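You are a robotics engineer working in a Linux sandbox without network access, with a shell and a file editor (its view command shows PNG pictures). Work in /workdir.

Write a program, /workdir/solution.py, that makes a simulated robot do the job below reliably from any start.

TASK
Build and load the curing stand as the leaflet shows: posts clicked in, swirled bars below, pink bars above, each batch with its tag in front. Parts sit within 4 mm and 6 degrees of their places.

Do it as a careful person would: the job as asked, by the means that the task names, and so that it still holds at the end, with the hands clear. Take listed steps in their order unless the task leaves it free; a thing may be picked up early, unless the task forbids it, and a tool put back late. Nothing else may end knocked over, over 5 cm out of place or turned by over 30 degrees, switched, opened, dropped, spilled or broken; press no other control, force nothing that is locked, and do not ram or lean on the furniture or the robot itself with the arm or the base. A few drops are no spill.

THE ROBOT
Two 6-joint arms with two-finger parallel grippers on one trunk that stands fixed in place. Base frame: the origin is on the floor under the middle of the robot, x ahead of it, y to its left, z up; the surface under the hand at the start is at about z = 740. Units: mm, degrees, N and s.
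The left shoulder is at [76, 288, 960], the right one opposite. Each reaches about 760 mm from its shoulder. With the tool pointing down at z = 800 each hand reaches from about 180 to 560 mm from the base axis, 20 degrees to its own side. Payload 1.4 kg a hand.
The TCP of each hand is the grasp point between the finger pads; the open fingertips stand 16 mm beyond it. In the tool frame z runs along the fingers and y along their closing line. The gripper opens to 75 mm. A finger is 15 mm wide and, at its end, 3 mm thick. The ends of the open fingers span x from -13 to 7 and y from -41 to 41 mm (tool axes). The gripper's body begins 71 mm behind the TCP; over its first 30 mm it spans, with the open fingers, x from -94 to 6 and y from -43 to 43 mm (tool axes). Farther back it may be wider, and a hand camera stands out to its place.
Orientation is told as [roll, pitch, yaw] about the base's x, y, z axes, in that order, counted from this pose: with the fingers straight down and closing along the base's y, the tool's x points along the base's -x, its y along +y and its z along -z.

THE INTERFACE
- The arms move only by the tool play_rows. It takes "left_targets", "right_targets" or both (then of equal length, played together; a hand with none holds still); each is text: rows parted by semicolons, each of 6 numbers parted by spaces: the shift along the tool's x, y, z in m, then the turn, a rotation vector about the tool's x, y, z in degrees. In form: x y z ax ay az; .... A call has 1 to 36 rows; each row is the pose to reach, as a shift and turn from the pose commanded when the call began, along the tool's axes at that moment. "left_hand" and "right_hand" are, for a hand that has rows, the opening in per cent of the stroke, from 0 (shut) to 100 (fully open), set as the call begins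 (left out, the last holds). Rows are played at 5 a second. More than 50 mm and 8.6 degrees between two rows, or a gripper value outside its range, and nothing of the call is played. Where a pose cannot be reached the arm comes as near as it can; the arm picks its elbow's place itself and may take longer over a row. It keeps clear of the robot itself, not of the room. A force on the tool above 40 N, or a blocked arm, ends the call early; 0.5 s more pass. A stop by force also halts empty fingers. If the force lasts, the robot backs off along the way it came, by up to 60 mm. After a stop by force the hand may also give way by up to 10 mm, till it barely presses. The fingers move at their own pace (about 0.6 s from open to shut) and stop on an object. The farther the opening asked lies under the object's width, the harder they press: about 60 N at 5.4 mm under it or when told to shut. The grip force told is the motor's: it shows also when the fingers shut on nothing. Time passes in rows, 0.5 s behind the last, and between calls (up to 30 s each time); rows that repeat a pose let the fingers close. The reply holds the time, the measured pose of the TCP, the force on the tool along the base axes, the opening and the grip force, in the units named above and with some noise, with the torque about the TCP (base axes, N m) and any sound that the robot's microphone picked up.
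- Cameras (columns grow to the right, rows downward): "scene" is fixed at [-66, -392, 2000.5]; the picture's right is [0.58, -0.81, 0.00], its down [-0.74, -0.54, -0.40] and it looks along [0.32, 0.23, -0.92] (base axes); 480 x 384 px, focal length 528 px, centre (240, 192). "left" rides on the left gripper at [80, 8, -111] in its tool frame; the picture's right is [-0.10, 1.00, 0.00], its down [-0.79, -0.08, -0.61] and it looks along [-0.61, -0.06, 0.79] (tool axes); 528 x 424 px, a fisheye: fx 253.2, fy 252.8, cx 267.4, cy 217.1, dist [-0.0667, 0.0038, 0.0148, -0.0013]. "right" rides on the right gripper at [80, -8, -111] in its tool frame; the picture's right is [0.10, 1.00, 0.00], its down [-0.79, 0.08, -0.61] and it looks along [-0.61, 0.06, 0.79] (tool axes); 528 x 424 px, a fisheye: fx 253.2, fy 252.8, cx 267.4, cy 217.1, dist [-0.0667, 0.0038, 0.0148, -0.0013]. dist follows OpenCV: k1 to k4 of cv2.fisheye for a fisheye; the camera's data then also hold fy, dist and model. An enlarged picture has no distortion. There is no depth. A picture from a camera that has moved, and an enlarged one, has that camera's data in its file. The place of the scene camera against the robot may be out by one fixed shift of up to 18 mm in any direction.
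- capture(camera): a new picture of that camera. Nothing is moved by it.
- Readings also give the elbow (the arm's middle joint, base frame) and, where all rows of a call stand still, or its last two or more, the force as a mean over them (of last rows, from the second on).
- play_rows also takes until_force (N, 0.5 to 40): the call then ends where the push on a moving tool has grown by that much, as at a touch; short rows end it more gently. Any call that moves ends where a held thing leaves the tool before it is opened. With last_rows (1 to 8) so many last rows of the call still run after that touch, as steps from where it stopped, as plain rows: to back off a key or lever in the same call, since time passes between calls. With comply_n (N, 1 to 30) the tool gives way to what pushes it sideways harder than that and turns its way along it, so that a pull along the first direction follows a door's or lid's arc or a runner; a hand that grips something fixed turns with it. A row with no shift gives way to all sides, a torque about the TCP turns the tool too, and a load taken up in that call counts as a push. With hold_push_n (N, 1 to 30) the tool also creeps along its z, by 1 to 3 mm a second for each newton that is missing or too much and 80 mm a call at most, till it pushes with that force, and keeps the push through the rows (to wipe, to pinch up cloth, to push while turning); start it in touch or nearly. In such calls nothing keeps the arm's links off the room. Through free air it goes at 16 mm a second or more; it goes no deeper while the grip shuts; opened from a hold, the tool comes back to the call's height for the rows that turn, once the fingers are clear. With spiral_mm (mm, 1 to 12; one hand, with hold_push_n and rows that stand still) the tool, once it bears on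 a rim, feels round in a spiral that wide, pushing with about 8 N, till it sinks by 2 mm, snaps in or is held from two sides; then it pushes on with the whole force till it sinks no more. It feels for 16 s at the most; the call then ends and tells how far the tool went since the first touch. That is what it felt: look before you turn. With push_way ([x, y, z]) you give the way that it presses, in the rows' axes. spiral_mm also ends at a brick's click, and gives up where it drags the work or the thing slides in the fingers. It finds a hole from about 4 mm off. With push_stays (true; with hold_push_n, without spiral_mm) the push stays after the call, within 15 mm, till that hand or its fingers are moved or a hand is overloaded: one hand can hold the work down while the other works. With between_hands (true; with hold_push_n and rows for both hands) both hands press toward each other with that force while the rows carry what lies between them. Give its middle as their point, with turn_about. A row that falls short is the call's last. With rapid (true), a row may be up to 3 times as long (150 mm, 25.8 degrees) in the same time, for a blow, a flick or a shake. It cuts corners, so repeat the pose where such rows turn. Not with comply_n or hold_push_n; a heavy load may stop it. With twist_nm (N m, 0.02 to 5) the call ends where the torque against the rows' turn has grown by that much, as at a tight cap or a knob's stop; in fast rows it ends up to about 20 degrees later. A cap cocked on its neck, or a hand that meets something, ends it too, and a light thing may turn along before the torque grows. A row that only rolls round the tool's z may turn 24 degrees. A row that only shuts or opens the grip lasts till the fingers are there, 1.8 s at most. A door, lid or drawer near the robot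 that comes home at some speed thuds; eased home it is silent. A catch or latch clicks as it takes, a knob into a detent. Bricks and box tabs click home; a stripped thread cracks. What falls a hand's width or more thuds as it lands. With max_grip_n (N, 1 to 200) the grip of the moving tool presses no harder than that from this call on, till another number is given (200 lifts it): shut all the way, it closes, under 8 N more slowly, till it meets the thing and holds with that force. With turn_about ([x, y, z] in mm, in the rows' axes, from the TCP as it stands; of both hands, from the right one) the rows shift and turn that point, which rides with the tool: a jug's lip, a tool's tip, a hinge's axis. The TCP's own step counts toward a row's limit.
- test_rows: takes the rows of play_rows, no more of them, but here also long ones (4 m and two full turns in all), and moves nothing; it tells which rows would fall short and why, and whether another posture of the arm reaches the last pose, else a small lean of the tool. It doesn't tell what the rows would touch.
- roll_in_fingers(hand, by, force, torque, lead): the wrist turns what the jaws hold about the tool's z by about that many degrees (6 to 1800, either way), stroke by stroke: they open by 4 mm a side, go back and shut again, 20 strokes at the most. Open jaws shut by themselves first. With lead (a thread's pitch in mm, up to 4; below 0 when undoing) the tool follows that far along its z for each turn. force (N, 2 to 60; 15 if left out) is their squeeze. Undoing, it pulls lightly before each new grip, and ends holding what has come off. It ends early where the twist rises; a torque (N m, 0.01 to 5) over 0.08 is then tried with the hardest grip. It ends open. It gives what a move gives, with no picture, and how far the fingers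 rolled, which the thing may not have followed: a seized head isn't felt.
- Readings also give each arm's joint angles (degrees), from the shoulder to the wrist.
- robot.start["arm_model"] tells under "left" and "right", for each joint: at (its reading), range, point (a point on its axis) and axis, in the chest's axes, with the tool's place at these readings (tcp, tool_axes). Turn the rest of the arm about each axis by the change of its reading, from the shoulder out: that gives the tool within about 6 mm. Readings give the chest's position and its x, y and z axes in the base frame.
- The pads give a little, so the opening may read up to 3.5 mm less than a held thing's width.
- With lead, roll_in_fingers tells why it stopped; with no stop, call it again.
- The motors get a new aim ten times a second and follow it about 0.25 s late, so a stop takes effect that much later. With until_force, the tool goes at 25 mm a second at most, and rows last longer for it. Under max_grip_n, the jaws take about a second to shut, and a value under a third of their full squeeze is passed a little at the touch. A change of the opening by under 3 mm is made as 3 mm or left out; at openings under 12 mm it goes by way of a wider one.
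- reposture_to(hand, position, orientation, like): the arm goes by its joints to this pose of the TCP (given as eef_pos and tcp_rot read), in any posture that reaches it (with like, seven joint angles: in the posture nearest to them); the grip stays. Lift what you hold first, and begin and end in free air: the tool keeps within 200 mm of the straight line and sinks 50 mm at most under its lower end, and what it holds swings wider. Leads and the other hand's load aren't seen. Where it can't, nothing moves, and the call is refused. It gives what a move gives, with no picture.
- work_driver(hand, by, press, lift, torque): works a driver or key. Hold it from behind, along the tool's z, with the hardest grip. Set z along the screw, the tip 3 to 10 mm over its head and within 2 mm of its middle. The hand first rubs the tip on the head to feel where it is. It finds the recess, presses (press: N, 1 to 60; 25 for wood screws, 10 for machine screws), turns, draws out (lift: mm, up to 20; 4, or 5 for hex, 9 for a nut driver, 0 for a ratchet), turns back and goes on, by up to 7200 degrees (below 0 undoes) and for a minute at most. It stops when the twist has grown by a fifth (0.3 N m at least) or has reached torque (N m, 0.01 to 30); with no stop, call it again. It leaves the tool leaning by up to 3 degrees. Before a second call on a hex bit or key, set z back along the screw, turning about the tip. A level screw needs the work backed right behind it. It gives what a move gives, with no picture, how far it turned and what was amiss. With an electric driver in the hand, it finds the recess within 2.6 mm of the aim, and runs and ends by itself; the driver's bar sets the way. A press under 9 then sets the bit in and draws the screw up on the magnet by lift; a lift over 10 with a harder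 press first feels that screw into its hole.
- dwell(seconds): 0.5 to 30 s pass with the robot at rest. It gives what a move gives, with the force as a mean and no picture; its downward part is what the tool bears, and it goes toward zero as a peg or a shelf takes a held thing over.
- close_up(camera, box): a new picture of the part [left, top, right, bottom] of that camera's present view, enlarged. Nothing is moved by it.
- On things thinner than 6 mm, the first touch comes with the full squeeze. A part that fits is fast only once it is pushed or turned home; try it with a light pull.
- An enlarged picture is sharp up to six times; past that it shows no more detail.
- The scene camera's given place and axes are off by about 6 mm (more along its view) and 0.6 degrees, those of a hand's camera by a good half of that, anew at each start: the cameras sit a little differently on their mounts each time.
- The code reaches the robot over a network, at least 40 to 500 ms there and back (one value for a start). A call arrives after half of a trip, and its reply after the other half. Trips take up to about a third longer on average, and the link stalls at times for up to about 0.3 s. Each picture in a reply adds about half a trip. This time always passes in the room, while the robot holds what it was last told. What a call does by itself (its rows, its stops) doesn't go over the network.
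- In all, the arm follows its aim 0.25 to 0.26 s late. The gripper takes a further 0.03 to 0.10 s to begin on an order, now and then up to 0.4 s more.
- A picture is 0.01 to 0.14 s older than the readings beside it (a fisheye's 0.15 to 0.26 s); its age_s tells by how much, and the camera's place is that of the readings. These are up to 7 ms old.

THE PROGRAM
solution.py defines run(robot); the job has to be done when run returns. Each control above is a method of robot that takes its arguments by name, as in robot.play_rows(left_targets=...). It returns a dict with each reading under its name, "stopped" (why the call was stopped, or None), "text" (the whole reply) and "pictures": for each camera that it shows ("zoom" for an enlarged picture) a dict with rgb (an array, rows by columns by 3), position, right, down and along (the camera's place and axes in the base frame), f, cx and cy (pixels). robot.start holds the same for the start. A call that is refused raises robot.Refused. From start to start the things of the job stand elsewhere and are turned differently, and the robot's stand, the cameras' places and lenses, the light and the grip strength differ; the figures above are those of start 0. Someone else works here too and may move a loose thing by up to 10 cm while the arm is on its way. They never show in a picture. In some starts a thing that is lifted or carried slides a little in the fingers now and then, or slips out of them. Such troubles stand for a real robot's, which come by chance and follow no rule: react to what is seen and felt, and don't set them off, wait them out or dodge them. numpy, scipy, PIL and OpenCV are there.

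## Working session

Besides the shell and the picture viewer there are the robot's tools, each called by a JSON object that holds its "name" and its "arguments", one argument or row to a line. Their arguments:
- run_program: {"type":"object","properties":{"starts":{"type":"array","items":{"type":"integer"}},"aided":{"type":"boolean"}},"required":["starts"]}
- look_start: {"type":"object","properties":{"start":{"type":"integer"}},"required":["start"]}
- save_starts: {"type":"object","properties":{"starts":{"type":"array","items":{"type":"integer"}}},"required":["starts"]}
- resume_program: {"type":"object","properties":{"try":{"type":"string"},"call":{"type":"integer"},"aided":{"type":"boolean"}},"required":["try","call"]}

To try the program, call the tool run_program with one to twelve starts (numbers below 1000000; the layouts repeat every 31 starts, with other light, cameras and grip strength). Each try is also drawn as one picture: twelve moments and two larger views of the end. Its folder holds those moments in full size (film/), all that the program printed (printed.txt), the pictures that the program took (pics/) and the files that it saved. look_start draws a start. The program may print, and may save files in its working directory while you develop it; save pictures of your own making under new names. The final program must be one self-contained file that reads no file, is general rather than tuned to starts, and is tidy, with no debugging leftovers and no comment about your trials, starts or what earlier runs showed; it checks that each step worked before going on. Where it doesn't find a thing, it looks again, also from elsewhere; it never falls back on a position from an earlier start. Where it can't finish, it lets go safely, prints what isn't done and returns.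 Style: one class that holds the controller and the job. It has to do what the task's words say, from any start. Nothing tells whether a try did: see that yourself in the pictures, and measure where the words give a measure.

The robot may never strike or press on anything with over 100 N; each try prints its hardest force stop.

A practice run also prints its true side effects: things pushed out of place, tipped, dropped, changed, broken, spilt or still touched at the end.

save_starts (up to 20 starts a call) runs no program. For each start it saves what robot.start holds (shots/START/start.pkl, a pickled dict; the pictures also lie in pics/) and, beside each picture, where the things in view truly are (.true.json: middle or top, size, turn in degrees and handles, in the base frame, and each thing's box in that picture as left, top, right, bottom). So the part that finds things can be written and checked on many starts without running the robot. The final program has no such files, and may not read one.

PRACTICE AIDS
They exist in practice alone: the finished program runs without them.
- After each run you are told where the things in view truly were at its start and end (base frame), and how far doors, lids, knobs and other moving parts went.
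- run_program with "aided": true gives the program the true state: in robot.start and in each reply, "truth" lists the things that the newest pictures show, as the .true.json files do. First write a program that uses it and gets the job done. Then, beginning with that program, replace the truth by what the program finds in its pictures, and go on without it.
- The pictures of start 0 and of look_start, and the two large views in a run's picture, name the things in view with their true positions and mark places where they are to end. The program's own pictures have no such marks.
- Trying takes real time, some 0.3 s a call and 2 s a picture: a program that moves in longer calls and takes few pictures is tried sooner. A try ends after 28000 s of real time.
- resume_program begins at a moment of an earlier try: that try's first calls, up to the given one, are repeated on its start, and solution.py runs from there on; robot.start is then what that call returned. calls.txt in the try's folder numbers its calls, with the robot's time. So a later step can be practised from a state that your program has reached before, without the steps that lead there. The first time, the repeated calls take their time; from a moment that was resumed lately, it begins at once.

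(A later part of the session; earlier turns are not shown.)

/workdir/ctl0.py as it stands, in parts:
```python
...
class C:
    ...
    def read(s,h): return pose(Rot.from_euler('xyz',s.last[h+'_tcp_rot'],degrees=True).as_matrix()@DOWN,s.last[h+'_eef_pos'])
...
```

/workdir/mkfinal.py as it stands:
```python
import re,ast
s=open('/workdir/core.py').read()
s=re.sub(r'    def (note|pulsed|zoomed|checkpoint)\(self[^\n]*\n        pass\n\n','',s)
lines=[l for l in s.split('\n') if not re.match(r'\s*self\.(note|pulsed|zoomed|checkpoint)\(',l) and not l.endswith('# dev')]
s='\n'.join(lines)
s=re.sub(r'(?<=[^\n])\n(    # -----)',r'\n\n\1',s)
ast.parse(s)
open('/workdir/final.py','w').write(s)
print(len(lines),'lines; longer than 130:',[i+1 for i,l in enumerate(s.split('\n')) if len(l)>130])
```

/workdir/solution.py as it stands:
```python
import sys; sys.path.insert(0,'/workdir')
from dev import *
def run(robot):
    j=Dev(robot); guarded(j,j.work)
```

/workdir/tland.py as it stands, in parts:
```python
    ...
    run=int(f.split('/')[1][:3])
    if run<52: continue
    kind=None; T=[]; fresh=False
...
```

```bash
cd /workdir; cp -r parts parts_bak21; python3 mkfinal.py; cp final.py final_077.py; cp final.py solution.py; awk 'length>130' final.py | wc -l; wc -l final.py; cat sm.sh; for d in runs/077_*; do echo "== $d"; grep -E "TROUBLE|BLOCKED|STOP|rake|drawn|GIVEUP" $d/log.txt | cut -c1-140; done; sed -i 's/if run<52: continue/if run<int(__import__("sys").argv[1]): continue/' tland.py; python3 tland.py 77
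```

```text
2071 lines; longer than 130: []
0
2071 final.py
#!/bin/sh
grep -E "plan|refound|refind|TROUBLE|STOP|set down|drawn|BLOCKED|GIVEUP|Error" $1/log.txt | grep -v snap | cut -c1-${W:-130}
== runs/077_start2
298 597 STOP None ['heard: snap'] 14.80
346 684 STOP None ['heard: snap'] 14.40
391 767 STOP None ['heard: snap'] 14.40
423 836 STOP None ['heard: snap'] 14.40
621 1237 drawn [30.0 0.00 0.00] 27.70
623 1242 TROUBLE the fingers have no good hold of the pink bar
== runs/077_start224
315 548 STOP None ['heard: snap'] 14.80
365 624 STOP None ['heard: snap'] 14.80
413 707 STOP None ['heard: snap'] 14.80
444 770 STOP None ['heard: snap'] 14.80
563 988 STOP stopped in row 8 (right hand): the held thing left the tool; the commanded pose is now the measured one [] 0.00
563 988 TROUBLE the pink bar slipped out
== runs/077_start238
185 363 drawn [26.0 15.0 0.00] 27.90
187 368 TROUBLE the fingers have no good hold of the swirled bar
344 667 STOP None ['heard: snap'] 14.70
377 729 STOP None ['heard: snap'] 14.70
418 800 STOP None ['heard: snap'] 14.70
456 869 STOP None ['heard: snap'] 14.70
== runs/077_start240
317 574 STOP None ['heard: snap'] 14.70
374 661 STOP None ['heard: snap'] 14.70
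412 732 STOP None ['heard: snap'] 14.70
460 813 STOP None ['heard: snap'] 14.70
== runs/077_start241
301 556 STOP None ['heard: snap'] 14.40
347 632 STOP None ['heard: snap'] 14.40
392 711 STOP None ['heard: snap'] 14.40
459 812 STOP None ['heard: snap'] 14.40
== runs/077_start242
317 588 STOP None ['heard: snap'] 14.70
369 675 STOP None ['heard: snap'] 14.60
409 748 STOP None ['heard: snap'] 14.70
452 830 STOP None ['heard: snap'] 14.60
== runs/077_start243
316 618 STOP None ['heard: snap'] 14.80
354 692 STOP None ['heard: snap'] 14.80
394 772 STOP None ['heard: snap'] 14.80
440 857 STOP None ['heard: snap'] 14.80
== runs/077_start244
34 116 STOP stopped in row 11 (left hand): the held thing left the tool; the commanded pose is now the measured one [] 0.00
34 116 TROUBLE the swirled bar slipped out
341 722 STOP None ['heard: snap'] 14.70
373 795 STOP None ['heard: snap'] 14.60
407 870 STOP None ['heard: snap'] 14.60
440 948 STOP None ['heard: snap'] 14.70
454 985 STOP stopped in row 10 (left hand): the held thing left the tool; the commanded pose is now the measured one [] 0.00
454 985 TROUBLE the green shelf slipped out
== runs/077_start245
149 335 drawn [26.0 15.0 0.00] 27.80
151 340 TROUBLE the fingers have no good hold of the swirled bar
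168 388 STOP stopped in row 1 (left hand): the held thing left the tool; the commanded pose is now the measured one [] 27.80
196 442 drawn [-30.0 0.00 0.00] 27.80
198 446 TROUBLE the fingers have no good hold of the swirled bar
213 520 STOP stopped in row 1 (left hand): the held thing left the tool; the commanded pose is now the measured one [] 27.80
214 525 drawn [-22.0 0.00 0.00] 27.80
216 530 TROUBLE the fingers have no good hold of the swirled bar
236 590 drawn [-19.1 -11.0 0.00] 27.80
238 594 TROUBLE the fingers have no good hold of the swirled bar
397 903 STOP None ['heard: snap'] 14.60
441 979 STOP None ['heard: snap'] 14.60
473 1044 STOP None ['heard: snap'] 14.60
511 1111 STOP None ['heard: snap'] 14.60
== runs/077_start246
196 382 drawn [26.0 15.0 0.00] 27.60
198 387 TROUBLE the fingers have no good hold of the swirled bar
344 643 STOP None ['heard: snap'] 14.40
388 715 STOP None ['heard: snap'] 14.80
424 781 STOP None ['heard: snap'] 14.80
459 848 STOP None ['heard: snap'] 14.80
== runs/077_start247
311 578 STOP None ['heard: snap'] 14.50
368 673 STOP None ['heard: snap'] 14.70
403 739 STOP None ['heard: snap'] 14.70
446 811 STOP None ['heard: snap'] 14.70
== runs/077_start248
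297 610 STOP None ['heard: snap'] 14.60
332 676 STOP None ['heard: snap'] 14.50
387 776 STOP None ['heard: snap'] 14.60
421 846 STOP None ['heard: snap'] 14.60
swirled bar 72 [71  1]
swirl tag 12 [12]
green shelf 12 [11  1]
pink bar 72 [72]
rose tag 12 [9 2 1]
```

```bash
cd /workdir && ls -la solution.py final_077.py final.py && cmp solution.py final_077.py && echo same && python3 -c "import ast;ast.parse(open('solution.py').read())" && head -40 solution.py
```

```text
-rw-r--r-- 1 agent agent 115266 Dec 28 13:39 final.py
-rw-r--r-- 1 agent agent 115266 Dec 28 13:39 final_077.py
-rw-r--r-- 1 agent agent 115266 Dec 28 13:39 solution.py
same
"""Builds and loads the soap curing stand in the leaflet's order.

The hand cameras fit outline models of the parts.  A Kalman filter learns from these fits how far
each arm truly is from its readings, and every part is steered to its seat by sight.
Units are mm, degrees and N; poses are 4 x 4 matrices in the base frame.
"""
import re
from collections import Counter
from contextlib import suppress
from functools import lru_cache
from itertools import islice, product
from types import SimpleNamespace as Bag

import cv2
import numpy as np
from scipy.spatial.transform import Rotation

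TABLE = 740.0
SIDE = {'left': 1, 'right': -1}
DOWN = np.diag([-1.0, 1.0, -1.0])
JOINT_LOW, JOINT_HIGH = np.array([-120, -60, 30, -86, -84, -115]), np.array([120, 110, 165, 86, 84, 115])


# ---------------------------------------------------------------- poses and arm geometry

def rx(a):
    c, s = np.cos(np.radians(a)), np.sin(np.radians(a))
    return np.array([[1, 0, 0], [0, c, -s], [0, s, c]])


def ry(a):
    c, s = np.cos(np.radians(a)), np.sin(np.radians(a))
    return np.array([[c, 0, s], [0, 1, 0], [-s, 0, c]])


def rz(a):
    c, s = np.cos(np.radians(a)), np.sin(np.radians(a))
    return np.array([[c, -s, 0], [s, c, 0], [0, 0, 1]])
```

{"name": "run_program", "arguments": {
  "starts": [249,250,251,252,253,254,255,256,257,258,259,260]
}}

```text
start 249: the program ran to its end; ended at 1305 s after 692 calls; force stops 0; side effects: none; picture: runs/078_start249/film.png
truly, at the start (base frame, mm): bottom slatted shelf middle [462.0, 35.0, 748.0], turned -91.0 degrees; green-ended shelf middle [297.0, 43.0, 748.0], turned -89.0 degrees; swirled soap bar middle [253.0, 281.0, 770.0], turned -87.0 degrees; swirled soap bar middle [304.0, 302.0, 770.0], turned -84.0 degrees; swirled soap bar middle [357.0, 305.0, 770.0], turned -94.0 degrees; swirled soap bar middle [441.0, 302.0, 770.0], turned -87.0 degrees; swirled soap bar middle [513.0, 286.0, 770.0], turned -93.0 degrees; swirled soap bar middle [575.0, 265.0, 770.0], turned -69.0 degrees; batch tag middle [580.0, 168.0, 764.0], turned -89.0 degrees; rose clay soap bar middle [254.0, -215.0, 770.0], turned -79.0 degrees; rose clay soap bar middle [320.0, -257.0, 770.0], turned -110.0 degrees; rose clay soap bar middle [379.0, -214.0, 770.0], turned -92.0 degrees; rose clay soap bar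 middle [435.0, -237.0, 770.0], turned -80.0 degrees; rose clay soap bar middle [511.0, -218.0, 770.0], turned -85.0 degrees; rose clay soap bar middle [585.0, -241.0, 770.0], turned -98.0 degrees; batch tag middle [585.0, -102.0, 764.0], turned -89.0 degrees
truly, at the end (base frame, mm): bottom slatted shelf middle [463.0, 35.0, 748.0], turned -91.0 degrees; green-ended shelf middle [462.0, 36.0, 851.0], turned -91.0 degrees; swirled soap bar middle [469.0, -84.0, 778.0], turned 0.0 degrees; swirled soap bar middle [471.0, -37.0, 778.0], turned -1.0 degrees; swirled soap bar middle [472.0, 10.0, 778.0], turned -1.0 degrees; swirled soap bar middle [474.0, 58.0, 778.0], turned -1.0 degrees; swirled soap bar middle [473.0, 105.0, 778.0], turned -1.0 degrees; swirled soap bar middle [475.0, 154.0, 778.0], turned -1.0 degrees; batch tag middle [406.0, 37.0, 763.0], turned -91.0 degrees; rose clay soap bar middle [473.0, 156.0, 880.0], turned -1.0 degrees; rose clay soap bar middle [473.0, 108.0, 880.0], turned 0.0 degrees; rose clay soap bar middle [470.0, 60.0, 880.0], turned 179.0 degrees; rose clay soap bar middle [470.0, 12.0, 880.0], turned 179.0 degrees; rose clay soap bar middle [470.0, -36.0, 880.0], turned 179.0 degrees; rose clay soap bar middle [469.0, -83.0, 880.0], turned 179.0 degrees; batch tag middle [405.0, 36.0, 865.0], turned -91.0 degrees
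The stand is built and loaded.

start 250: the program ran to its end; ended at 1374 s after 701 calls; force stops 0; side effects: none; picture: runs/078_start250/film.png
truly, at the start (base frame, mm): bottom slatted shelf middle [415.0, -20.0, 748.0], turned -90.0 degrees; green-ended shelf middle [267.0, -7.0, 748.0], turned -90.0 degrees; swirled soap bar middle [199.0, 224.0, 770.0], turned -78.0 degrees; swirled soap bar middle [279.0, 245.0, 770.0], turned -85.0 degrees; swirled soap bar middle [339.0, 235.0, 770.0], turned -92.0 degrees; swirled soap bar middle [395.0, 262.0, 770.0], turned -81.0 degrees; swirled soap bar middle [450.0, 240.0, 770.0], turned -95.0 degrees; swirled soap bar middle [562.0, 241.0, 770.0], turned -77.0 degrees; batch tag middle [525.0, 100.0, 764.0], turned -87.0 degrees; rose clay soap bar middle [200.0, -275.0, 770.0], turned -95.0 degrees; rose clay soap bar middle [278.0, -254.0, 770.0], turned -85.0 degrees; rose clay soap bar middle [338.0, -300.0, 770.0], turned -92.0 degrees; rose clay soap bar middle [397.0, -304.0, 770.0], turned -86.0 degrees; rose clay soap bar middle [450.0, -297.0, 770.0], turned -86.0 degrees; rose clay soap bar middle [519.0, -272.0, 770.0], turned -93.0 degrees; batch tag middle [537.0, -170.0, 764.0], turned -87.0 degrees
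truly, at the end (base frame, mm): bottom slatted shelf middle [415.0, -20.0, 748.0], turned -90.0 degrees; green-ended shelf middle [415.0, -21.0, 851.0], turned -90.0 degrees; swirled soap bar middle [421.0, 100.0, 778.0], turned 0.0 degrees; swirled soap bar middle [422.0, -139.0, 778.0], turned -180.0 degrees; swirled soap bar middle [423.0, -92.0, 778.0], turned 0.0 degrees; swirled soap bar middle [425.0, -45.0, 778.0], turned 0.0 degrees; swirled soap bar middle [423.0, 4.0, 778.0], turned 180.0 degrees; swirled soap bar middle [424.0, 52.0, 778.0], turned 0.0 degrees; batch tag middle [358.0, -19.0, 763.0], turned -90.0 degrees; rose clay soap bar middle [423.0, -140.0, 880.0], turned -180.0 degrees; rose clay soap bar middle [423.0, 98.0, 880.0], turned 0.0 degrees; rose clay soap bar middle [422.0, 51.0, 880.0], turned -179.0 degrees; rose clay soap bar middle [423.0, 5.0, 880.0], turned -180.0 degrees; rose clay soap bar middle [422.0, -44.0, 880.0], turned -179.0 degrees; rose clay soap bar middle [426.0, -91.0, 880.0], turned 0.0 degrees; batch tag middle [356.0, -20.0, 865.0], turned -90.0 degrees
The stand is built and loaded.

start 251: the program ran to its end; ended at 1441 s after 874 calls; force stops 0; side effects: none; picture: runs/078_start251/film.png
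truly, at the start (base frame, mm): bottom slatted shelf middle [472.0, -29.0, 748.0], turned -88.0 degrees; green-ended shelf middle [302.0, -31.0, 748.0], turned -93.0 degrees; swirled soap bar middle [266.0, 224.0, 770.0], turned -100.0 degrees; swirled soap bar middle [328.0, 269.0, 770.0], turned -96.0 degrees; swirled soap bar middle [382.0, 224.0, 770.0], turned -97.0 degrees; swirled soap bar middle [439.0, 209.0, 770.0], turned -95.0 degrees; swirled soap bar middle [510.0, 244.0, 770.0], turned -95.0 degrees; swirled soap bar middle [581.0, 239.0, 770.0], turned -73.0 degrees; batch tag middle [601.0, 110.0, 764.0], turned -90.0 degrees; rose clay soap bar middle [263.0, -299.0, 770.0], turned -95.0 degrees; rose clay soap bar middle [329.0, -301.0, 770.0], turned -87.0 degrees; rose clay soap bar middle [384.0, -318.0, 770.0], turned -91.0 degrees; rose clay soap bar middle [430.0, -266.0, 770.0], turned -89.0 degrees; rose clay soap bar middle [481.0, -302.0, 770.0], turned -94.0 degrees; rose clay soap bar middle [553.0, -279.0, 770.0], turned -106.0 degrees; batch tag middle [603.0, -160.0, 764.0], turned -90.0 degrees
truly, at the end (base frame, mm): bottom slatted shelf middle [471.0, -29.0, 748.0], turned -88.0 degrees; green-ended shelf middle [470.0, -29.0, 851.0], turned -88.0 degrees; swirled soap bar middle [482.0, -149.0, 778.0], turned -178.0 degrees; swirled soap bar middle [480.0, -101.0, 778.0], turned -178.0 degrees; swirled soap bar middle [481.0, -52.0, 778.0], turned 2.0 degrees; swirled soap bar middle [479.0, -4.0, 778.0], turned -178.0 degrees; swirled soap bar middle [477.0, 44.0, 778.0], turned -179.0 degrees; swirled soap bar middle [476.0, 91.0, 778.0], turned 2.0 degrees; batch tag middle [414.0, -30.0, 763.0], turned -88.0 degrees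; rose clay soap bar middle [475.0, 91.0, 880.0], turned 2.0 degrees; rose clay soap bar middle [475.0, 44.0, 880.0], turned 2.0 degrees; rose clay soap bar middle [478.0, -5.0, 880.0], turned 2.0 degrees; rose clay soap bar middle [479.0, -53.0, 880.0], turned -178.0 degrees; rose clay soap bar middle [479.0, -101.0, 880.0], turned 2.0 degrees; rose clay soap bar middle [485.0, -148.0, 880.0], turned -178.0 degrees; batch tag middle [412.0, -30.0, 865.0], turned -88.0 degrees
The stand is built and loaded.

start 252: the program ran to its end; ended at 1238 s after 622 calls; force stops 0; side effects: none; picture: runs/078_start252/film.png
truly, at the start (base frame, mm): bottom slatted shelf middle [417.0, 75.0, 748.0], turned -94.0 degrees; green-ended shelf middle [245.0, 84.0, 748.0], turned -89.0 degrees; swirled soap bar middle [201.0, 345.0, 770.0], turned -86.0 degrees; swirled soap bar middle [253.0, 367.0, 770.0], turned -88.0 degrees; swirled soap bar middle [340.0, 315.0, 770.0], turned -94.0 degrees; swirled soap bar middle [392.0, 358.0, 770.0], turned -83.0 degrees; swirled soap bar middle [459.0, 361.0, 770.0], turned -98.0 degrees; swirled soap bar middle [519.0, 352.0, 770.0], turned -85.0 degrees; batch tag middle [544.0, 212.0, 764.0], turned -93.0 degrees; rose clay soap bar middle [213.0, -150.0, 770.0], turned -86.0 degrees; rose clay soap bar middle [273.0, -226.0, 770.0], turned -84.0 degrees; rose clay soap bar middle [325.0, -175.0, 770.0], turned -90.0 degrees; rose clay soap bar middle [389.0, -186.0, 770.0], turned -70.0 degrees; rose clay soap bar middle [455.0, -212.0, 770.0], turned -101.0 degrees; rose clay soap bar middle [545.0, -199.0, 770.0], turned -103.0 degrees; batch tag middle [532.0, -58.0, 764.0], turned -93.0 degrees
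truly, at the end (base frame, mm): bottom slatted shelf middle [418.0, 75.0, 748.0], turned -95.0 degrees; green-ended shelf middle [418.0, 75.0, 851.0], turned -95.0 degrees; swirled soap bar middle [436.0, 195.0, 778.0], turned 176.0 degrees; swirled soap bar middle [418.0, -45.0, 778.0], turned -4.0 degrees; swirled soap bar middle [419.0, 3.0, 778.0], turned -4.0 degrees; swirled soap bar middle [424.0, 51.0, 778.0], turned -5.0 degrees; swirled soap bar middle [427.0, 100.0, 778.0], turned 176.0 degrees; swirled soap bar middle [430.0, 147.0, 778.0], turned -4.0 degrees; batch tag middle [360.0, 81.0, 763.0], turned -95.0 degrees; rose clay soap bar middle [435.0, 194.0, 880.0], turned -4.0 degrees; rose clay soap bar middle [431.0, 146.0, 880.0], turned -5.0 degrees; rose clay soap bar middle [428.0, 97.0, 880.0], turned -4.0 degrees; rose clay soap bar middle [425.0, 51.0, 880.0], turned 175.0 degrees; rose clay soap bar middle [421.0, 2.0, 880.0], turned 176.0 degrees; rose clay soap bar middle [417.0, -45.0, 880.0], turned 176.0 degrees; batch tag middle [361.0, 78.0, 865.0], turned -94.0 degrees
The stand is built and loaded.

start 253: the program ran to its end; ended at 1189 s after 679 calls; force stops 0; side effects: none; picture: runs/078_start253/film.png
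truly, at the start (base frame, mm): bottom slatted shelf middle [415.0, -75.0, 748.0], turned -88.0 degrees; green-ended shelf middle [241.0, -55.0, 748.0], turned -90.0 degrees; swirled soap bar middle [206.0, 214.0, 770.0], turned -107.0 degrees; swirled soap bar middle [270.0, 175.0, 770.0], turned -88.0 degrees; swirled soap bar middle [327.0, 211.0, 770.0], turned -77.0 degrees; swirled soap bar middle [390.0, 211.0, 770.0], turned -93.0 degrees; swirled soap bar middle [458.0, 203.0, 770.0], turned -84.0 degrees; swirled soap bar middle [540.0, 148.0, 770.0], turned -85.0 degrees; batch tag middle [531.0, 52.0, 764.0], turned -89.0 degrees; rose clay soap bar middle [206.0, -312.0, 770.0], turned -98.0 degrees; rose clay soap bar middle [257.0, -355.0, 770.0], turned -91.0 degrees; rose clay soap bar middle [323.0, -336.0, 770.0], turned -80.0 degrees; rose clay soap bar middle [404.0, -325.0, 770.0], turned -94.0 degrees; rose clay soap bar middle [461.0, -348.0, 770.0], turned -85.0 degrees; rose clay soap bar middle [594.0, -321.0, 770.0], turned -102.0 degrees; batch tag middle [534.0, -218.0, 764.0], turned -89.0 degrees
truly, at the end (base frame, mm): bottom slatted shelf middle [415.0, -75.0, 748.0], turned -88.0 degrees; green-ended shelf middle [415.0, -74.0, 851.0], turned -88.0 degrees; swirled soap bar middle [424.0, -98.0, 778.0], turned 3.0 degrees; swirled soap bar middle [428.0, -194.0, 778.0], turned -177.0 degrees; swirled soap bar middle [426.0, -146.0, 778.0], turned -177.0 degrees; swirled soap bar middle [423.0, -51.0, 778.0], turned 2.0 degrees; swirled soap bar middle [420.0, -2.0, 778.0], turned 2.0 degrees; swirled soap bar middle [417.0, 47.0, 778.0], turned 2.0 degrees; batch tag middle [359.0, -77.0, 763.0], turned -88.0 degrees;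 rose clay soap bar middle [426.0, -194.0, 880.0], turned -178.0 degrees; rose clay soap bar middle [418.0, 47.0, 880.0], turned 3.0 degrees; rose clay soap bar middle [419.0, -3.0, 880.0], turned 3.0 degrees; rose clay soap bar middle [421.0, -49.0, 880.0], turned 3.0 degrees; rose clay soap bar middle [424.0, -97.0, 880.0], turned -177.0 degrees; rose clay soap bar middle [425.0, -146.0, 880.0], turned 3.0 degrees; batch tag middle [358.0, -76.0, 865.0], turned -88.0 degrees
The stand is built and loaded.

start 254: the program ran to its end; ended at 1399 s after 746 calls; force stops 0; side effects: none; picture: runs/078_start254/film.png
truly, at the start (base frame, mm): bottom slatted shelf middle [444.0, 89.0, 748.0], turned -86.0 degrees; green-ended shelf middle [252.0, 69.0, 748.0], turned -95.0 degrees; swirled soap bar middle [214.0, 338.0, 770.0], turned -87.0 degrees; swirled soap bar middle [275.0, 323.0, 770.0], turned -74.0 degrees; swirled soap bar middle [334.0, 328.0, 770.0], turned -85.0 degrees; swirled soap bar middle [392.0, 320.0, 770.0], turned -89.0 degrees; swirled soap bar middle [457.0, 353.0, 770.0], turned -102.0 degrees; swirled soap bar middle [566.0, 310.0, 770.0], turned -98.0 degrees; batch tag middle [562.0, 179.0, 764.0], turned -89.0 degrees; rose clay soap bar middle [193.0, -220.0, 770.0], turned -76.0 degrees; rose clay soap bar middle [258.0, -175.0, 770.0], turned -93.0 degrees; rose clay soap bar middle [336.0, -174.0, 770.0], turned -85.0 degrees; rose clay soap bar middle [393.0, -205.0, 770.0], turned -91.0 degrees; rose clay soap bar middle [453.0, -186.0, 770.0], turned -107.0 degrees; rose clay soap bar middle [525.0, -188.0, 770.0], turned -87.0 degrees; batch tag middle [568.0, -91.0, 764.0], turned -89.0 degrees
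truly, at the end (base frame, mm): bottom slatted shelf middle [443.0, 89.0, 748.0], turned -87.0 degrees; green-ended shelf middle [443.0, 88.0, 851.0], turned -86.0 degrees; swirled soap bar middle [457.0, -31.0, 778.0], turned -176.0 degrees; swirled soap bar middle [455.0, 18.0, 778.0], turned 3.0 degrees; swirled soap bar middle [453.0, 65.0, 778.0], turned 3.0 degrees; swirled soap bar middle [452.0, 112.0, 778.0], turned 3.0 degrees; swirled soap bar middle [447.0, 162.0, 778.0], turned -177.0 degrees; swirled soap bar middle [446.0, 208.0, 778.0], turned -177.0 degrees; batch tag middle [387.0, 86.0, 763.0], turned -87.0 degrees; rose clay soap bar middle [458.0, -31.0, 880.0], turned -176.0 degrees; rose clay soap bar middle [443.0, 209.0, 880.0], turned 4.0 degrees; rose clay soap bar middle [446.0, 162.0, 880.0], turned 3.0 degrees; rose clay soap bar middle [451.0, 113.0, 880.0], turned -177.0 degrees; rose clay soap bar middle [452.0, 66.0, 880.0], turned -176.0 degrees; rose clay soap bar middle [456.0, 17.0, 880.0], turned -176.0 degrees; batch tag middle [387.0, 84.0, 865.0], turned -86.0 degrees
The stand is built and loaded.

start 255: the program ran to its end; ended at 1293 s after 716 calls; force stops 0; side effects: none; picture: runs/078_start255/film.png
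truly, at the start (base frame, mm): bottom slatted shelf middle [413.0, -81.0, 748.0], turned -94.0 degrees; green-ended shelf middle [240.0, -80.0, 748.0], turned -88.0 degrees; swirled soap bar middle [211.0, 163.0, 770.0], turned -90.0 degrees; swirled soap bar middle [262.0, 151.0, 770.0], turned -94.0 degrees; swirled soap bar middle [343.0, 186.0, 770.0], turned -91.0 degrees; swirled soap bar middle [391.0, 204.0, 770.0], turned -94.0 degrees; swirled soap bar middle [446.0, 172.0, 770.0], turned -79.0 degrees; swirled soap bar middle [526.0, 193.0, 770.0], turned -77.0 degrees; batch tag middle [547.0, 79.0, 764.0], turned -94.0 degrees; rose clay soap bar middle [209.0, -362.0, 770.0], turned -104.0 degrees; rose clay soap bar middle [267.0, -352.0, 770.0], turned -95.0 degrees; rose clay soap bar middle [314.0, -323.0, 770.0], turned -90.0 degrees; rose clay soap bar middle [370.0, -334.0, 770.0], turned -88.0 degrees; rose clay soap bar middle [447.0, -346.0, 770.0], turned -92.0 degrees; rose clay soap bar middle [519.0, -315.0, 770.0], turned -112.0 degrees; batch tag middle [529.0, -190.0, 764.0], turned -94.0 degrees
truly, at the end (base frame, mm): bottom slatted shelf middle [412.0, -81.0, 748.0], turned -93.0 degrees; green-ended shelf middle [412.0, -81.0, 851.0], turned -93.0 degrees; swirled soap bar middle [425.0, -9.0, 778.0], turned -3.0 degrees; swirled soap bar middle [413.0, -201.0, 778.0], turned 177.0 degrees; swirled soap bar middle [417.0, -153.0, 778.0], turned 177.0 degrees; swirled soap bar middle [418.0, -105.0, 778.0], turned -4.0 degrees; swirled soap bar middle [422.0, -58.0, 778.0], turned -4.0 degrees; swirled soap bar middle [430.0, 37.0, 778.0], turned -4.0 degrees; batch tag middle [356.0, -77.0, 763.0], turned -94.0 degrees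; rose clay soap bar middle [424.0, -8.0, 880.0], turned -3.0 degrees; rose clay soap bar middle [428.0, 40.0, 880.0], turned -4.0 degrees; rose clay soap bar middle [422.0, -57.0, 880.0], turned -3.0 degrees; rose clay soap bar middle [418.0, -105.0, 880.0], turned -3.0 degrees; rose clay soap bar middle [415.0, -153.0, 880.0], turned 177.0 degrees; rose clay soap bar middle [412.0, -200.0, 880.0], turned 177.0 degrees; batch tag middle [356.0, -76.0, 865.0], turned -94.0 degrees
The stand is built and loaded.

start 256: the program ran to its end; ended at 1434 s after 796 calls; force stops 0; side effects: none; picture: runs/078_start256/film.png
truly, at the start (base frame, mm): bottom slatted shelf middle [422.0, 80.0, 748.0], turned -91.0 degrees; green-ended shelf middle [240.0, 82.0, 748.0], turned -91.0 degrees; swirled soap bar middle [209.0, 319.0, 770.0], turned -78.0 degrees; swirled soap bar middle [266.0, 348.0, 770.0], turned -87.0 degrees; swirled soap bar middle [322.0, 323.0, 770.0], turned -83.0 degrees; swirled soap bar middle [401.0, 369.0, 770.0], turned -88.0 degrees; swirled soap bar middle [450.0, 326.0, 770.0], turned -86.0 degrees; swirled soap bar middle [525.0, 344.0, 770.0], turned -100.0 degrees; batch tag middle [558.0, 204.0, 764.0], turned -96.0 degrees; rose clay soap bar middle [207.0, -153.0, 770.0], turned -101.0 degrees; rose clay soap bar middle [263.0, -180.0, 770.0], turned -90.0 degrees; rose clay soap bar middle [327.0, -212.0, 770.0], turned -100.0 degrees; rose clay soap bar middle [397.0, -187.0, 770.0], turned -91.0 degrees; rose clay soap bar middle [457.0, -193.0, 770.0], turned -86.0 degrees; rose clay soap bar middle [529.0, -164.0, 770.0], turned -56.0 degrees; batch tag middle [530.0, -65.0, 764.0], turned -96.0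 degrees
truly, at the end (base frame, mm): bottom slatted shelf middle [421.0, 80.0, 748.0], turned -91.0 degrees; green-ended shelf middle [421.0, 80.0, 851.0], turned -91.0 degrees; swirled soap bar middle [427.0, 9.0, 778.0], turned 179.0 degrees; swirled soap bar middle [427.0, -41.0, 778.0], turned -1.0 degrees; swirled soap bar middle [428.0, 56.0, 778.0], turned -2.0 degrees; swirled soap bar middle [429.0, 104.0, 778.0], turned -2.0 degrees; swirled soap bar middle [429.0, 152.0, 778.0], turned -2.0 degrees; swirled soap bar middle [432.0, 200.0, 778.0], turned 178.0 degrees; batch tag middle [365.0, 82.0, 763.0], turned -91.0 degrees; rose clay soap bar middle [431.0, 104.0, 880.0], turned -1.0 degrees; rose clay soap bar middle [432.0, 201.0, 880.0], turned -1.0 degrees; rose clay soap bar middle [432.0, 153.0, 880.0], turned -1.0 degrees; rose clay soap bar middle [428.0, 57.0, 880.0], turned 179.0 degrees; rose clay soap bar middle [427.0, 7.0, 880.0], turned 179.0 degrees; rose clay soap bar middle [427.0, -39.0, 880.0], turned -1.0 degrees; batch tag middle [363.0, 81.0, 865.0], turned -91.0 degrees
The stand is built and loaded.

start 257: the program ran to its end; ended at 1657 s after 967 calls; force stops 0; side effects: none; picture: runs/078_start257/film.png
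truly, at the start (base frame, mm): bottom slatted shelf middle [470.0, -122.0, 748.0], turned -89.0 degrees; green-ended shelf middle [285.0, -132.0, 748.0], turned -89.0 degrees; swirled soap bar middle [267.0, 124.0, 770.0], turned -101.0 degrees; swirled soap bar middle [330.0, 137.0, 770.0], turned -82.0 degrees; swirled soap bar middle [380.0, 111.0, 770.0], turned -92.0 degrees; swirled soap bar middle [434.0, 165.0, 770.0], turned -90.0 degrees; swirled soap bar middle [492.0, 130.0, 770.0], turned -103.0 degrees; swirled soap bar middle [590.0, 153.0, 770.0], turned -91.0 degrees; batch tag middle [607.0, 32.0, 764.0], turned -96.0 degrees; rose clay soap bar middle [246.0, -363.0, 770.0], turned -98.0 degrees; rose clay soap bar middle [323.0, -402.0, 770.0], turned -77.0 degrees; rose clay soap bar middle [386.0, -363.0, 770.0], turned -96.0 degrees; rose clay soap bar middle [451.0, -382.0, 770.0], turned -92.0 degrees; rose clay soap bar middle [511.0, -398.0, 770.0], turned -89.0 degrees; rose clay soap bar middle [626.0, -367.0, 770.0], turned -107.0 degrees; batch tag middle [578.0, -237.0, 764.0], turned -96.0 degrees
truly, at the end (base frame, mm): bottom slatted shelf middle [468.0, -122.0, 748.0], turned -89.0 degrees; green-ended shelf middle [468.0, -121.0, 851.0], turned -89.0 degrees; swirled soap bar middle [477.0, -242.0, 778.0], turned -178.0 degrees; swirled soap bar middle [476.0, -194.0, 778.0], turned -179.0 degrees; swirled soap bar middle [478.0, -145.0, 778.0], turned -179.0 degrees; swirled soap bar middle [479.0, -97.0, 778.0], turned 1.0 degrees; swirled soap bar middle [476.0, -49.0, 778.0], turned -179.0 degrees; swirled soap bar middle [475.0, -3.0, 778.0], turned 1.0 degrees; batch tag middle [412.0, -123.0, 763.0], turned -89.0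 degrees; rose clay soap bar middle [475.0, 0.0, 880.0], turned 2.0 degrees; rose clay soap bar middle [474.0, -48.0, 880.0], turned 2.0 degrees; rose clay soap bar middle [476.0, -95.0, 880.0], turned 2.0 degrees; rose clay soap bar middle [477.0, -144.0, 880.0], turned 2.0 degrees; rose clay soap bar middle [478.0, -193.0, 880.0], turned -179.0 degrees; rose clay soap bar middle [479.0, -240.0, 880.0], turned 1.0 degrees; batch tag middle [412.0, -123.0, 865.0], turned -89.0 degrees
The stand is built and loaded.

start 258: the program ran to its end; ended at 1440 s after 905 calls; force stops 0; side effects: none; picture: runs/078_start258/film.png
truly, at the start (base frame, mm): bottom slatted shelf middle [409.0, -64.0, 748.0], turned -91.0 degrees; green-ended shelf middle [257.0, -63.0, 748.0], turned -90.0 degrees; swirled soap bar middle [215.0, 218.0, 770.0], turned -94.0 degrees; swirled soap bar middle [272.0, 199.0, 770.0], turned -86.0 degrees; swirled soap bar middle [322.0, 215.0, 770.0], turned -94.0 degrees; swirled soap bar middle [398.0, 168.0, 770.0], turned -97.0 degrees; swirled soap bar middle [454.0, 184.0, 770.0], turned -86.0 degrees; swirled soap bar middle [522.0, 218.0, 770.0], turned -103.0 degrees; batch tag middle [527.0, 63.0, 764.0], turned -87.0 degrees; rose clay soap bar middle [204.0, -304.0, 770.0], turned -80.0 degrees; rose clay soap bar middle [282.0, -354.0, 770.0], turned -93.0 degrees; rose clay soap bar middle [335.0, -329.0, 770.0], turned -93.0 degrees; rose clay soap bar middle [399.0, -309.0, 770.0], turned -98.0 degrees; rose clay soap bar middle [462.0, -358.0, 770.0], turned -93.0 degrees; rose clay soap bar middle [568.0, -310.0, 770.0], turned -91.0 degrees; batch tag middle [541.0, -207.0, 764.0], turned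 -87.0 degrees
truly, at the end (base frame, mm): bottom slatted shelf middle [409.0, -64.0, 748.0], turned -91.0 degrees; green-ended shelf middle [409.0, -64.0, 851.0], turned -90.0 degrees; swirled soap bar middle [404.0, -183.0, 783.0], turned 179.0 degrees; swirled soap bar middle [415.0, -137.0, 778.0], turned 180.0 degrees; swirled soap bar middle [417.0, -88.0, 778.0], turned -1.0 degrees; swirled soap bar middle [416.0, -39.0, 778.0], turned 179.0 degrees; swirled soap bar middle [417.0, 8.0, 778.0], turned -1.0 degrees; swirled soap bar middle [419.0, 55.0, 778.0], turned 179.0 degrees; batch tag middle [353.0, -63.0, 763.0], turned -91.0 degrees; rose clay soap bar middle [415.0, -183.0, 880.0], turned -180.0 degrees; rose clay soap bar middle [417.0, 57.0, 880.0], turned 0.0 degrees; rose clay soap bar middle [419.0, 7.0, 880.0], turned 0.0 degrees; rose clay soap bar middle [416.0, -38.0, 880.0], turned 0.0 degrees; rose clay soap bar middle [415.0, -87.0, 880.0], turned 0.0 degrees; rose clay soap bar middle [415.0, -137.0, 880.0], turned -1.0 degrees; batch tag middle [352.0, -63.0, 865.0], turned -91.0 degrees
The stand is built and loaded.

start 259: the program ran to its end; ended at 1532 s after 745 calls; force stops 0; side effects: none; picture: runs/078_start259/film.png
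truly, at the start (base frame, mm): bottom slatted shelf middle [414.0, 30.0, 748.0], turned -90.0 degrees; green-ended shelf middle [242.0, 31.0, 748.0], turned -88.0 degrees; swirled soap bar middle [189.0, 266.0, 770.0], turned -85.0 degrees; swirled soap bar middle [243.0, 294.0, 770.0], turned -96.0 degrees; swirled soap bar middle [303.0, 302.0, 770.0], turned -97.0 degrees; swirled soap bar middle [382.0, 265.0, 770.0], turned -85.0 degrees; swirled soap bar middle [455.0, 264.0, 770.0], turned -83.0 degrees; swirled soap bar middle [542.0, 291.0, 770.0], turned -87.0 degrees; batch tag middle [544.0, 158.0, 764.0], turned -95.0 degrees; rose clay soap bar middle [196.0, -242.0, 770.0], turned -87.0 degrees; rose clay soap bar middle [260.0, -211.0, 770.0], turned -81.0 degrees; rose clay soap bar middle [332.0, -244.0, 770.0], turned -104.0 degrees; rose clay soap bar middle [399.0, -247.0, 770.0], turned -88.0 degrees; rose clay soap bar middle [458.0, -231.0, 770.0], turned -95.0 degrees; rose clay soap bar middle [535.0, -220.0, 770.0], turned -107.0 degrees; batch tag middle [522.0, -111.0, 764.0], turned -95.0 degrees
truly, at the end (base frame, mm): bottom slatted shelf middle [415.0, 29.0, 748.0], turned -90.0 degrees; green-ended shelf middle [415.0, 30.0, 851.0], turned -90.0 degrees; swirled soap bar middle [422.0, 150.0, 778.0], turned 180.0 degrees; swirled soap bar middle [422.0, -92.0, 778.0], turned -1.0 degrees; swirled soap bar middle [423.0, -41.0, 778.0], turned -180.0 degrees; swirled soap bar middle [423.0, 5.0, 778.0], turned 0.0 degrees; swirled soap bar middle [422.0, 54.0, 778.0], turned 0.0 degrees; swirled soap bar middle [423.0, 102.0, 778.0], turned -1.0 degrees; batch tag middle [359.0, 31.0, 763.0], turned -90.0 degrees; rose clay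 soap bar middle [424.0, -90.0, 880.0], turned 180.0 degrees; rose clay soap bar middle [424.0, 150.0, 880.0], turned 0.0 degrees; rose clay soap bar middle [423.0, 54.0, 880.0], turned -180.0 degrees; rose clay soap bar middle [423.0, 5.0, 880.0], turned -179.0 degrees; rose clay soap bar middle [424.0, 102.0, 880.0], turned -180.0 degrees; rose clay soap bar middle [424.0, -41.0, 880.0], turned -180.0 degrees; batch tag middle [359.0, 29.0, 865.0], turned -90.0 degrees
The stand is built and loaded.

start 260: the program ran to its end; ended at 1164 s after 667 calls; force stops 0; side effects: none; picture: runs/078_start260/film.png
truly, at the start (base frame, mm): bottom slatted shelf middle [415.0, -70.0, 748.0], turned -90.0 degrees; green-ended shelf middle [231.0, -86.0, 748.0], turned -89.0 degrees; swirled soap bar middle [197.0, 203.0, 770.0], turned -102.0 degrees; swirled soap bar middle [260.0, 157.0, 770.0], turned -96.0 degrees; swirled soap bar middle [314.0, 165.0, 770.0], turned -83.0 degrees; swirled soap bar middle [401.0, 187.0, 770.0], turned -84.0 degrees; swirled soap bar middle [461.0, 170.0, 770.0], turned -91.0 degrees; swirled soap bar middle [523.0, 159.0, 770.0], turned -93.0 degrees; batch tag middle [517.0, 49.0, 764.0], turned -87.0 degrees; rose clay soap bar middle [216.0, -347.0, 770.0], turned -78.0 degrees; rose clay soap bar middle [280.0, -337.0, 770.0], turned -91.0 degrees; rose clay soap bar middle [336.0, -303.0, 770.0], turned -87.0 degrees; rose clay soap bar middle [397.0, -306.0, 770.0], turned -96.0 degrees; rose clay soap bar middle [453.0, -355.0, 770.0], turned -87.0 degrees; rose clay soap bar middle [542.0, -352.0, 770.0], turned -64.0 degrees; batch tag middle [531.0, -221.0, 764.0], turned -87.0 degrees
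truly, at the end (base frame, mm): bottom slatted shelf middle [415.0, -70.0, 748.0], turned -90.0 degrees; green-ended shelf middle [415.0, -70.0, 851.0], turned -90.0 degrees; swirled soap bar middle [423.0, 50.0, 778.0], turned 1.0 degrees; swirled soap bar middle [423.0, -190.0, 778.0], turned -180.0 degrees; swirled soap bar middle [423.0, -143.0, 778.0], turned 180.0 degrees; swirled soap bar middle [425.0, -93.0, 778.0], turned 0.0 degrees; swirled soap bar middle [422.0, -45.0, 778.0], turned 0.0 degrees; swirled soap bar middle [426.0, 3.0, 778.0], turned 0.0 degrees; batch tag middle [358.0, -69.0, 763.0], turned -90.0 degrees; rose clay soap bar middle [425.0, 52.0, 880.0], turned 0.0 degrees; rose clay soap bar middle [422.0, 3.0, 880.0], turned 0.0 degrees; rose clay soap bar middle [424.0, -45.0, 880.0], turned 0.0 degrees; rose clay soap bar middle [423.0, -94.0, 880.0], turned 0.0 degrees; rose clay soap bar middle [423.0, -143.0, 880.0], turned -180.0 degrees; rose clay soap bar middle [423.0, -189.0, 880.0], turned 0.0 degrees; batch tag middle [359.0, -69.0, 865.0], turned -90.0 degrees
The stand is built and loaded.
```

```bash
cd /workdir && ls runs/078_start258 | head -20 && cat runs/078_start258/printed.txt | tail -20 && wc -l runs/078_start258/calls.txt && ls runs/078_start258/pics | wc -l && ls runs/078_start258/film
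```

```text
calls.txt
film
film.png
pics
printed.txt
solution.py
The stand is built and loaded.
905 runs/078_start258/calls.txt
616
00_0s.png
01_58s.png
02_114s.png
03_163s.png
04_226s.png
05_322s.png
06_503s.png
07_692s.png
08_864s.png
09_1014s.png
10_1258s.png
11_1440s.png
```

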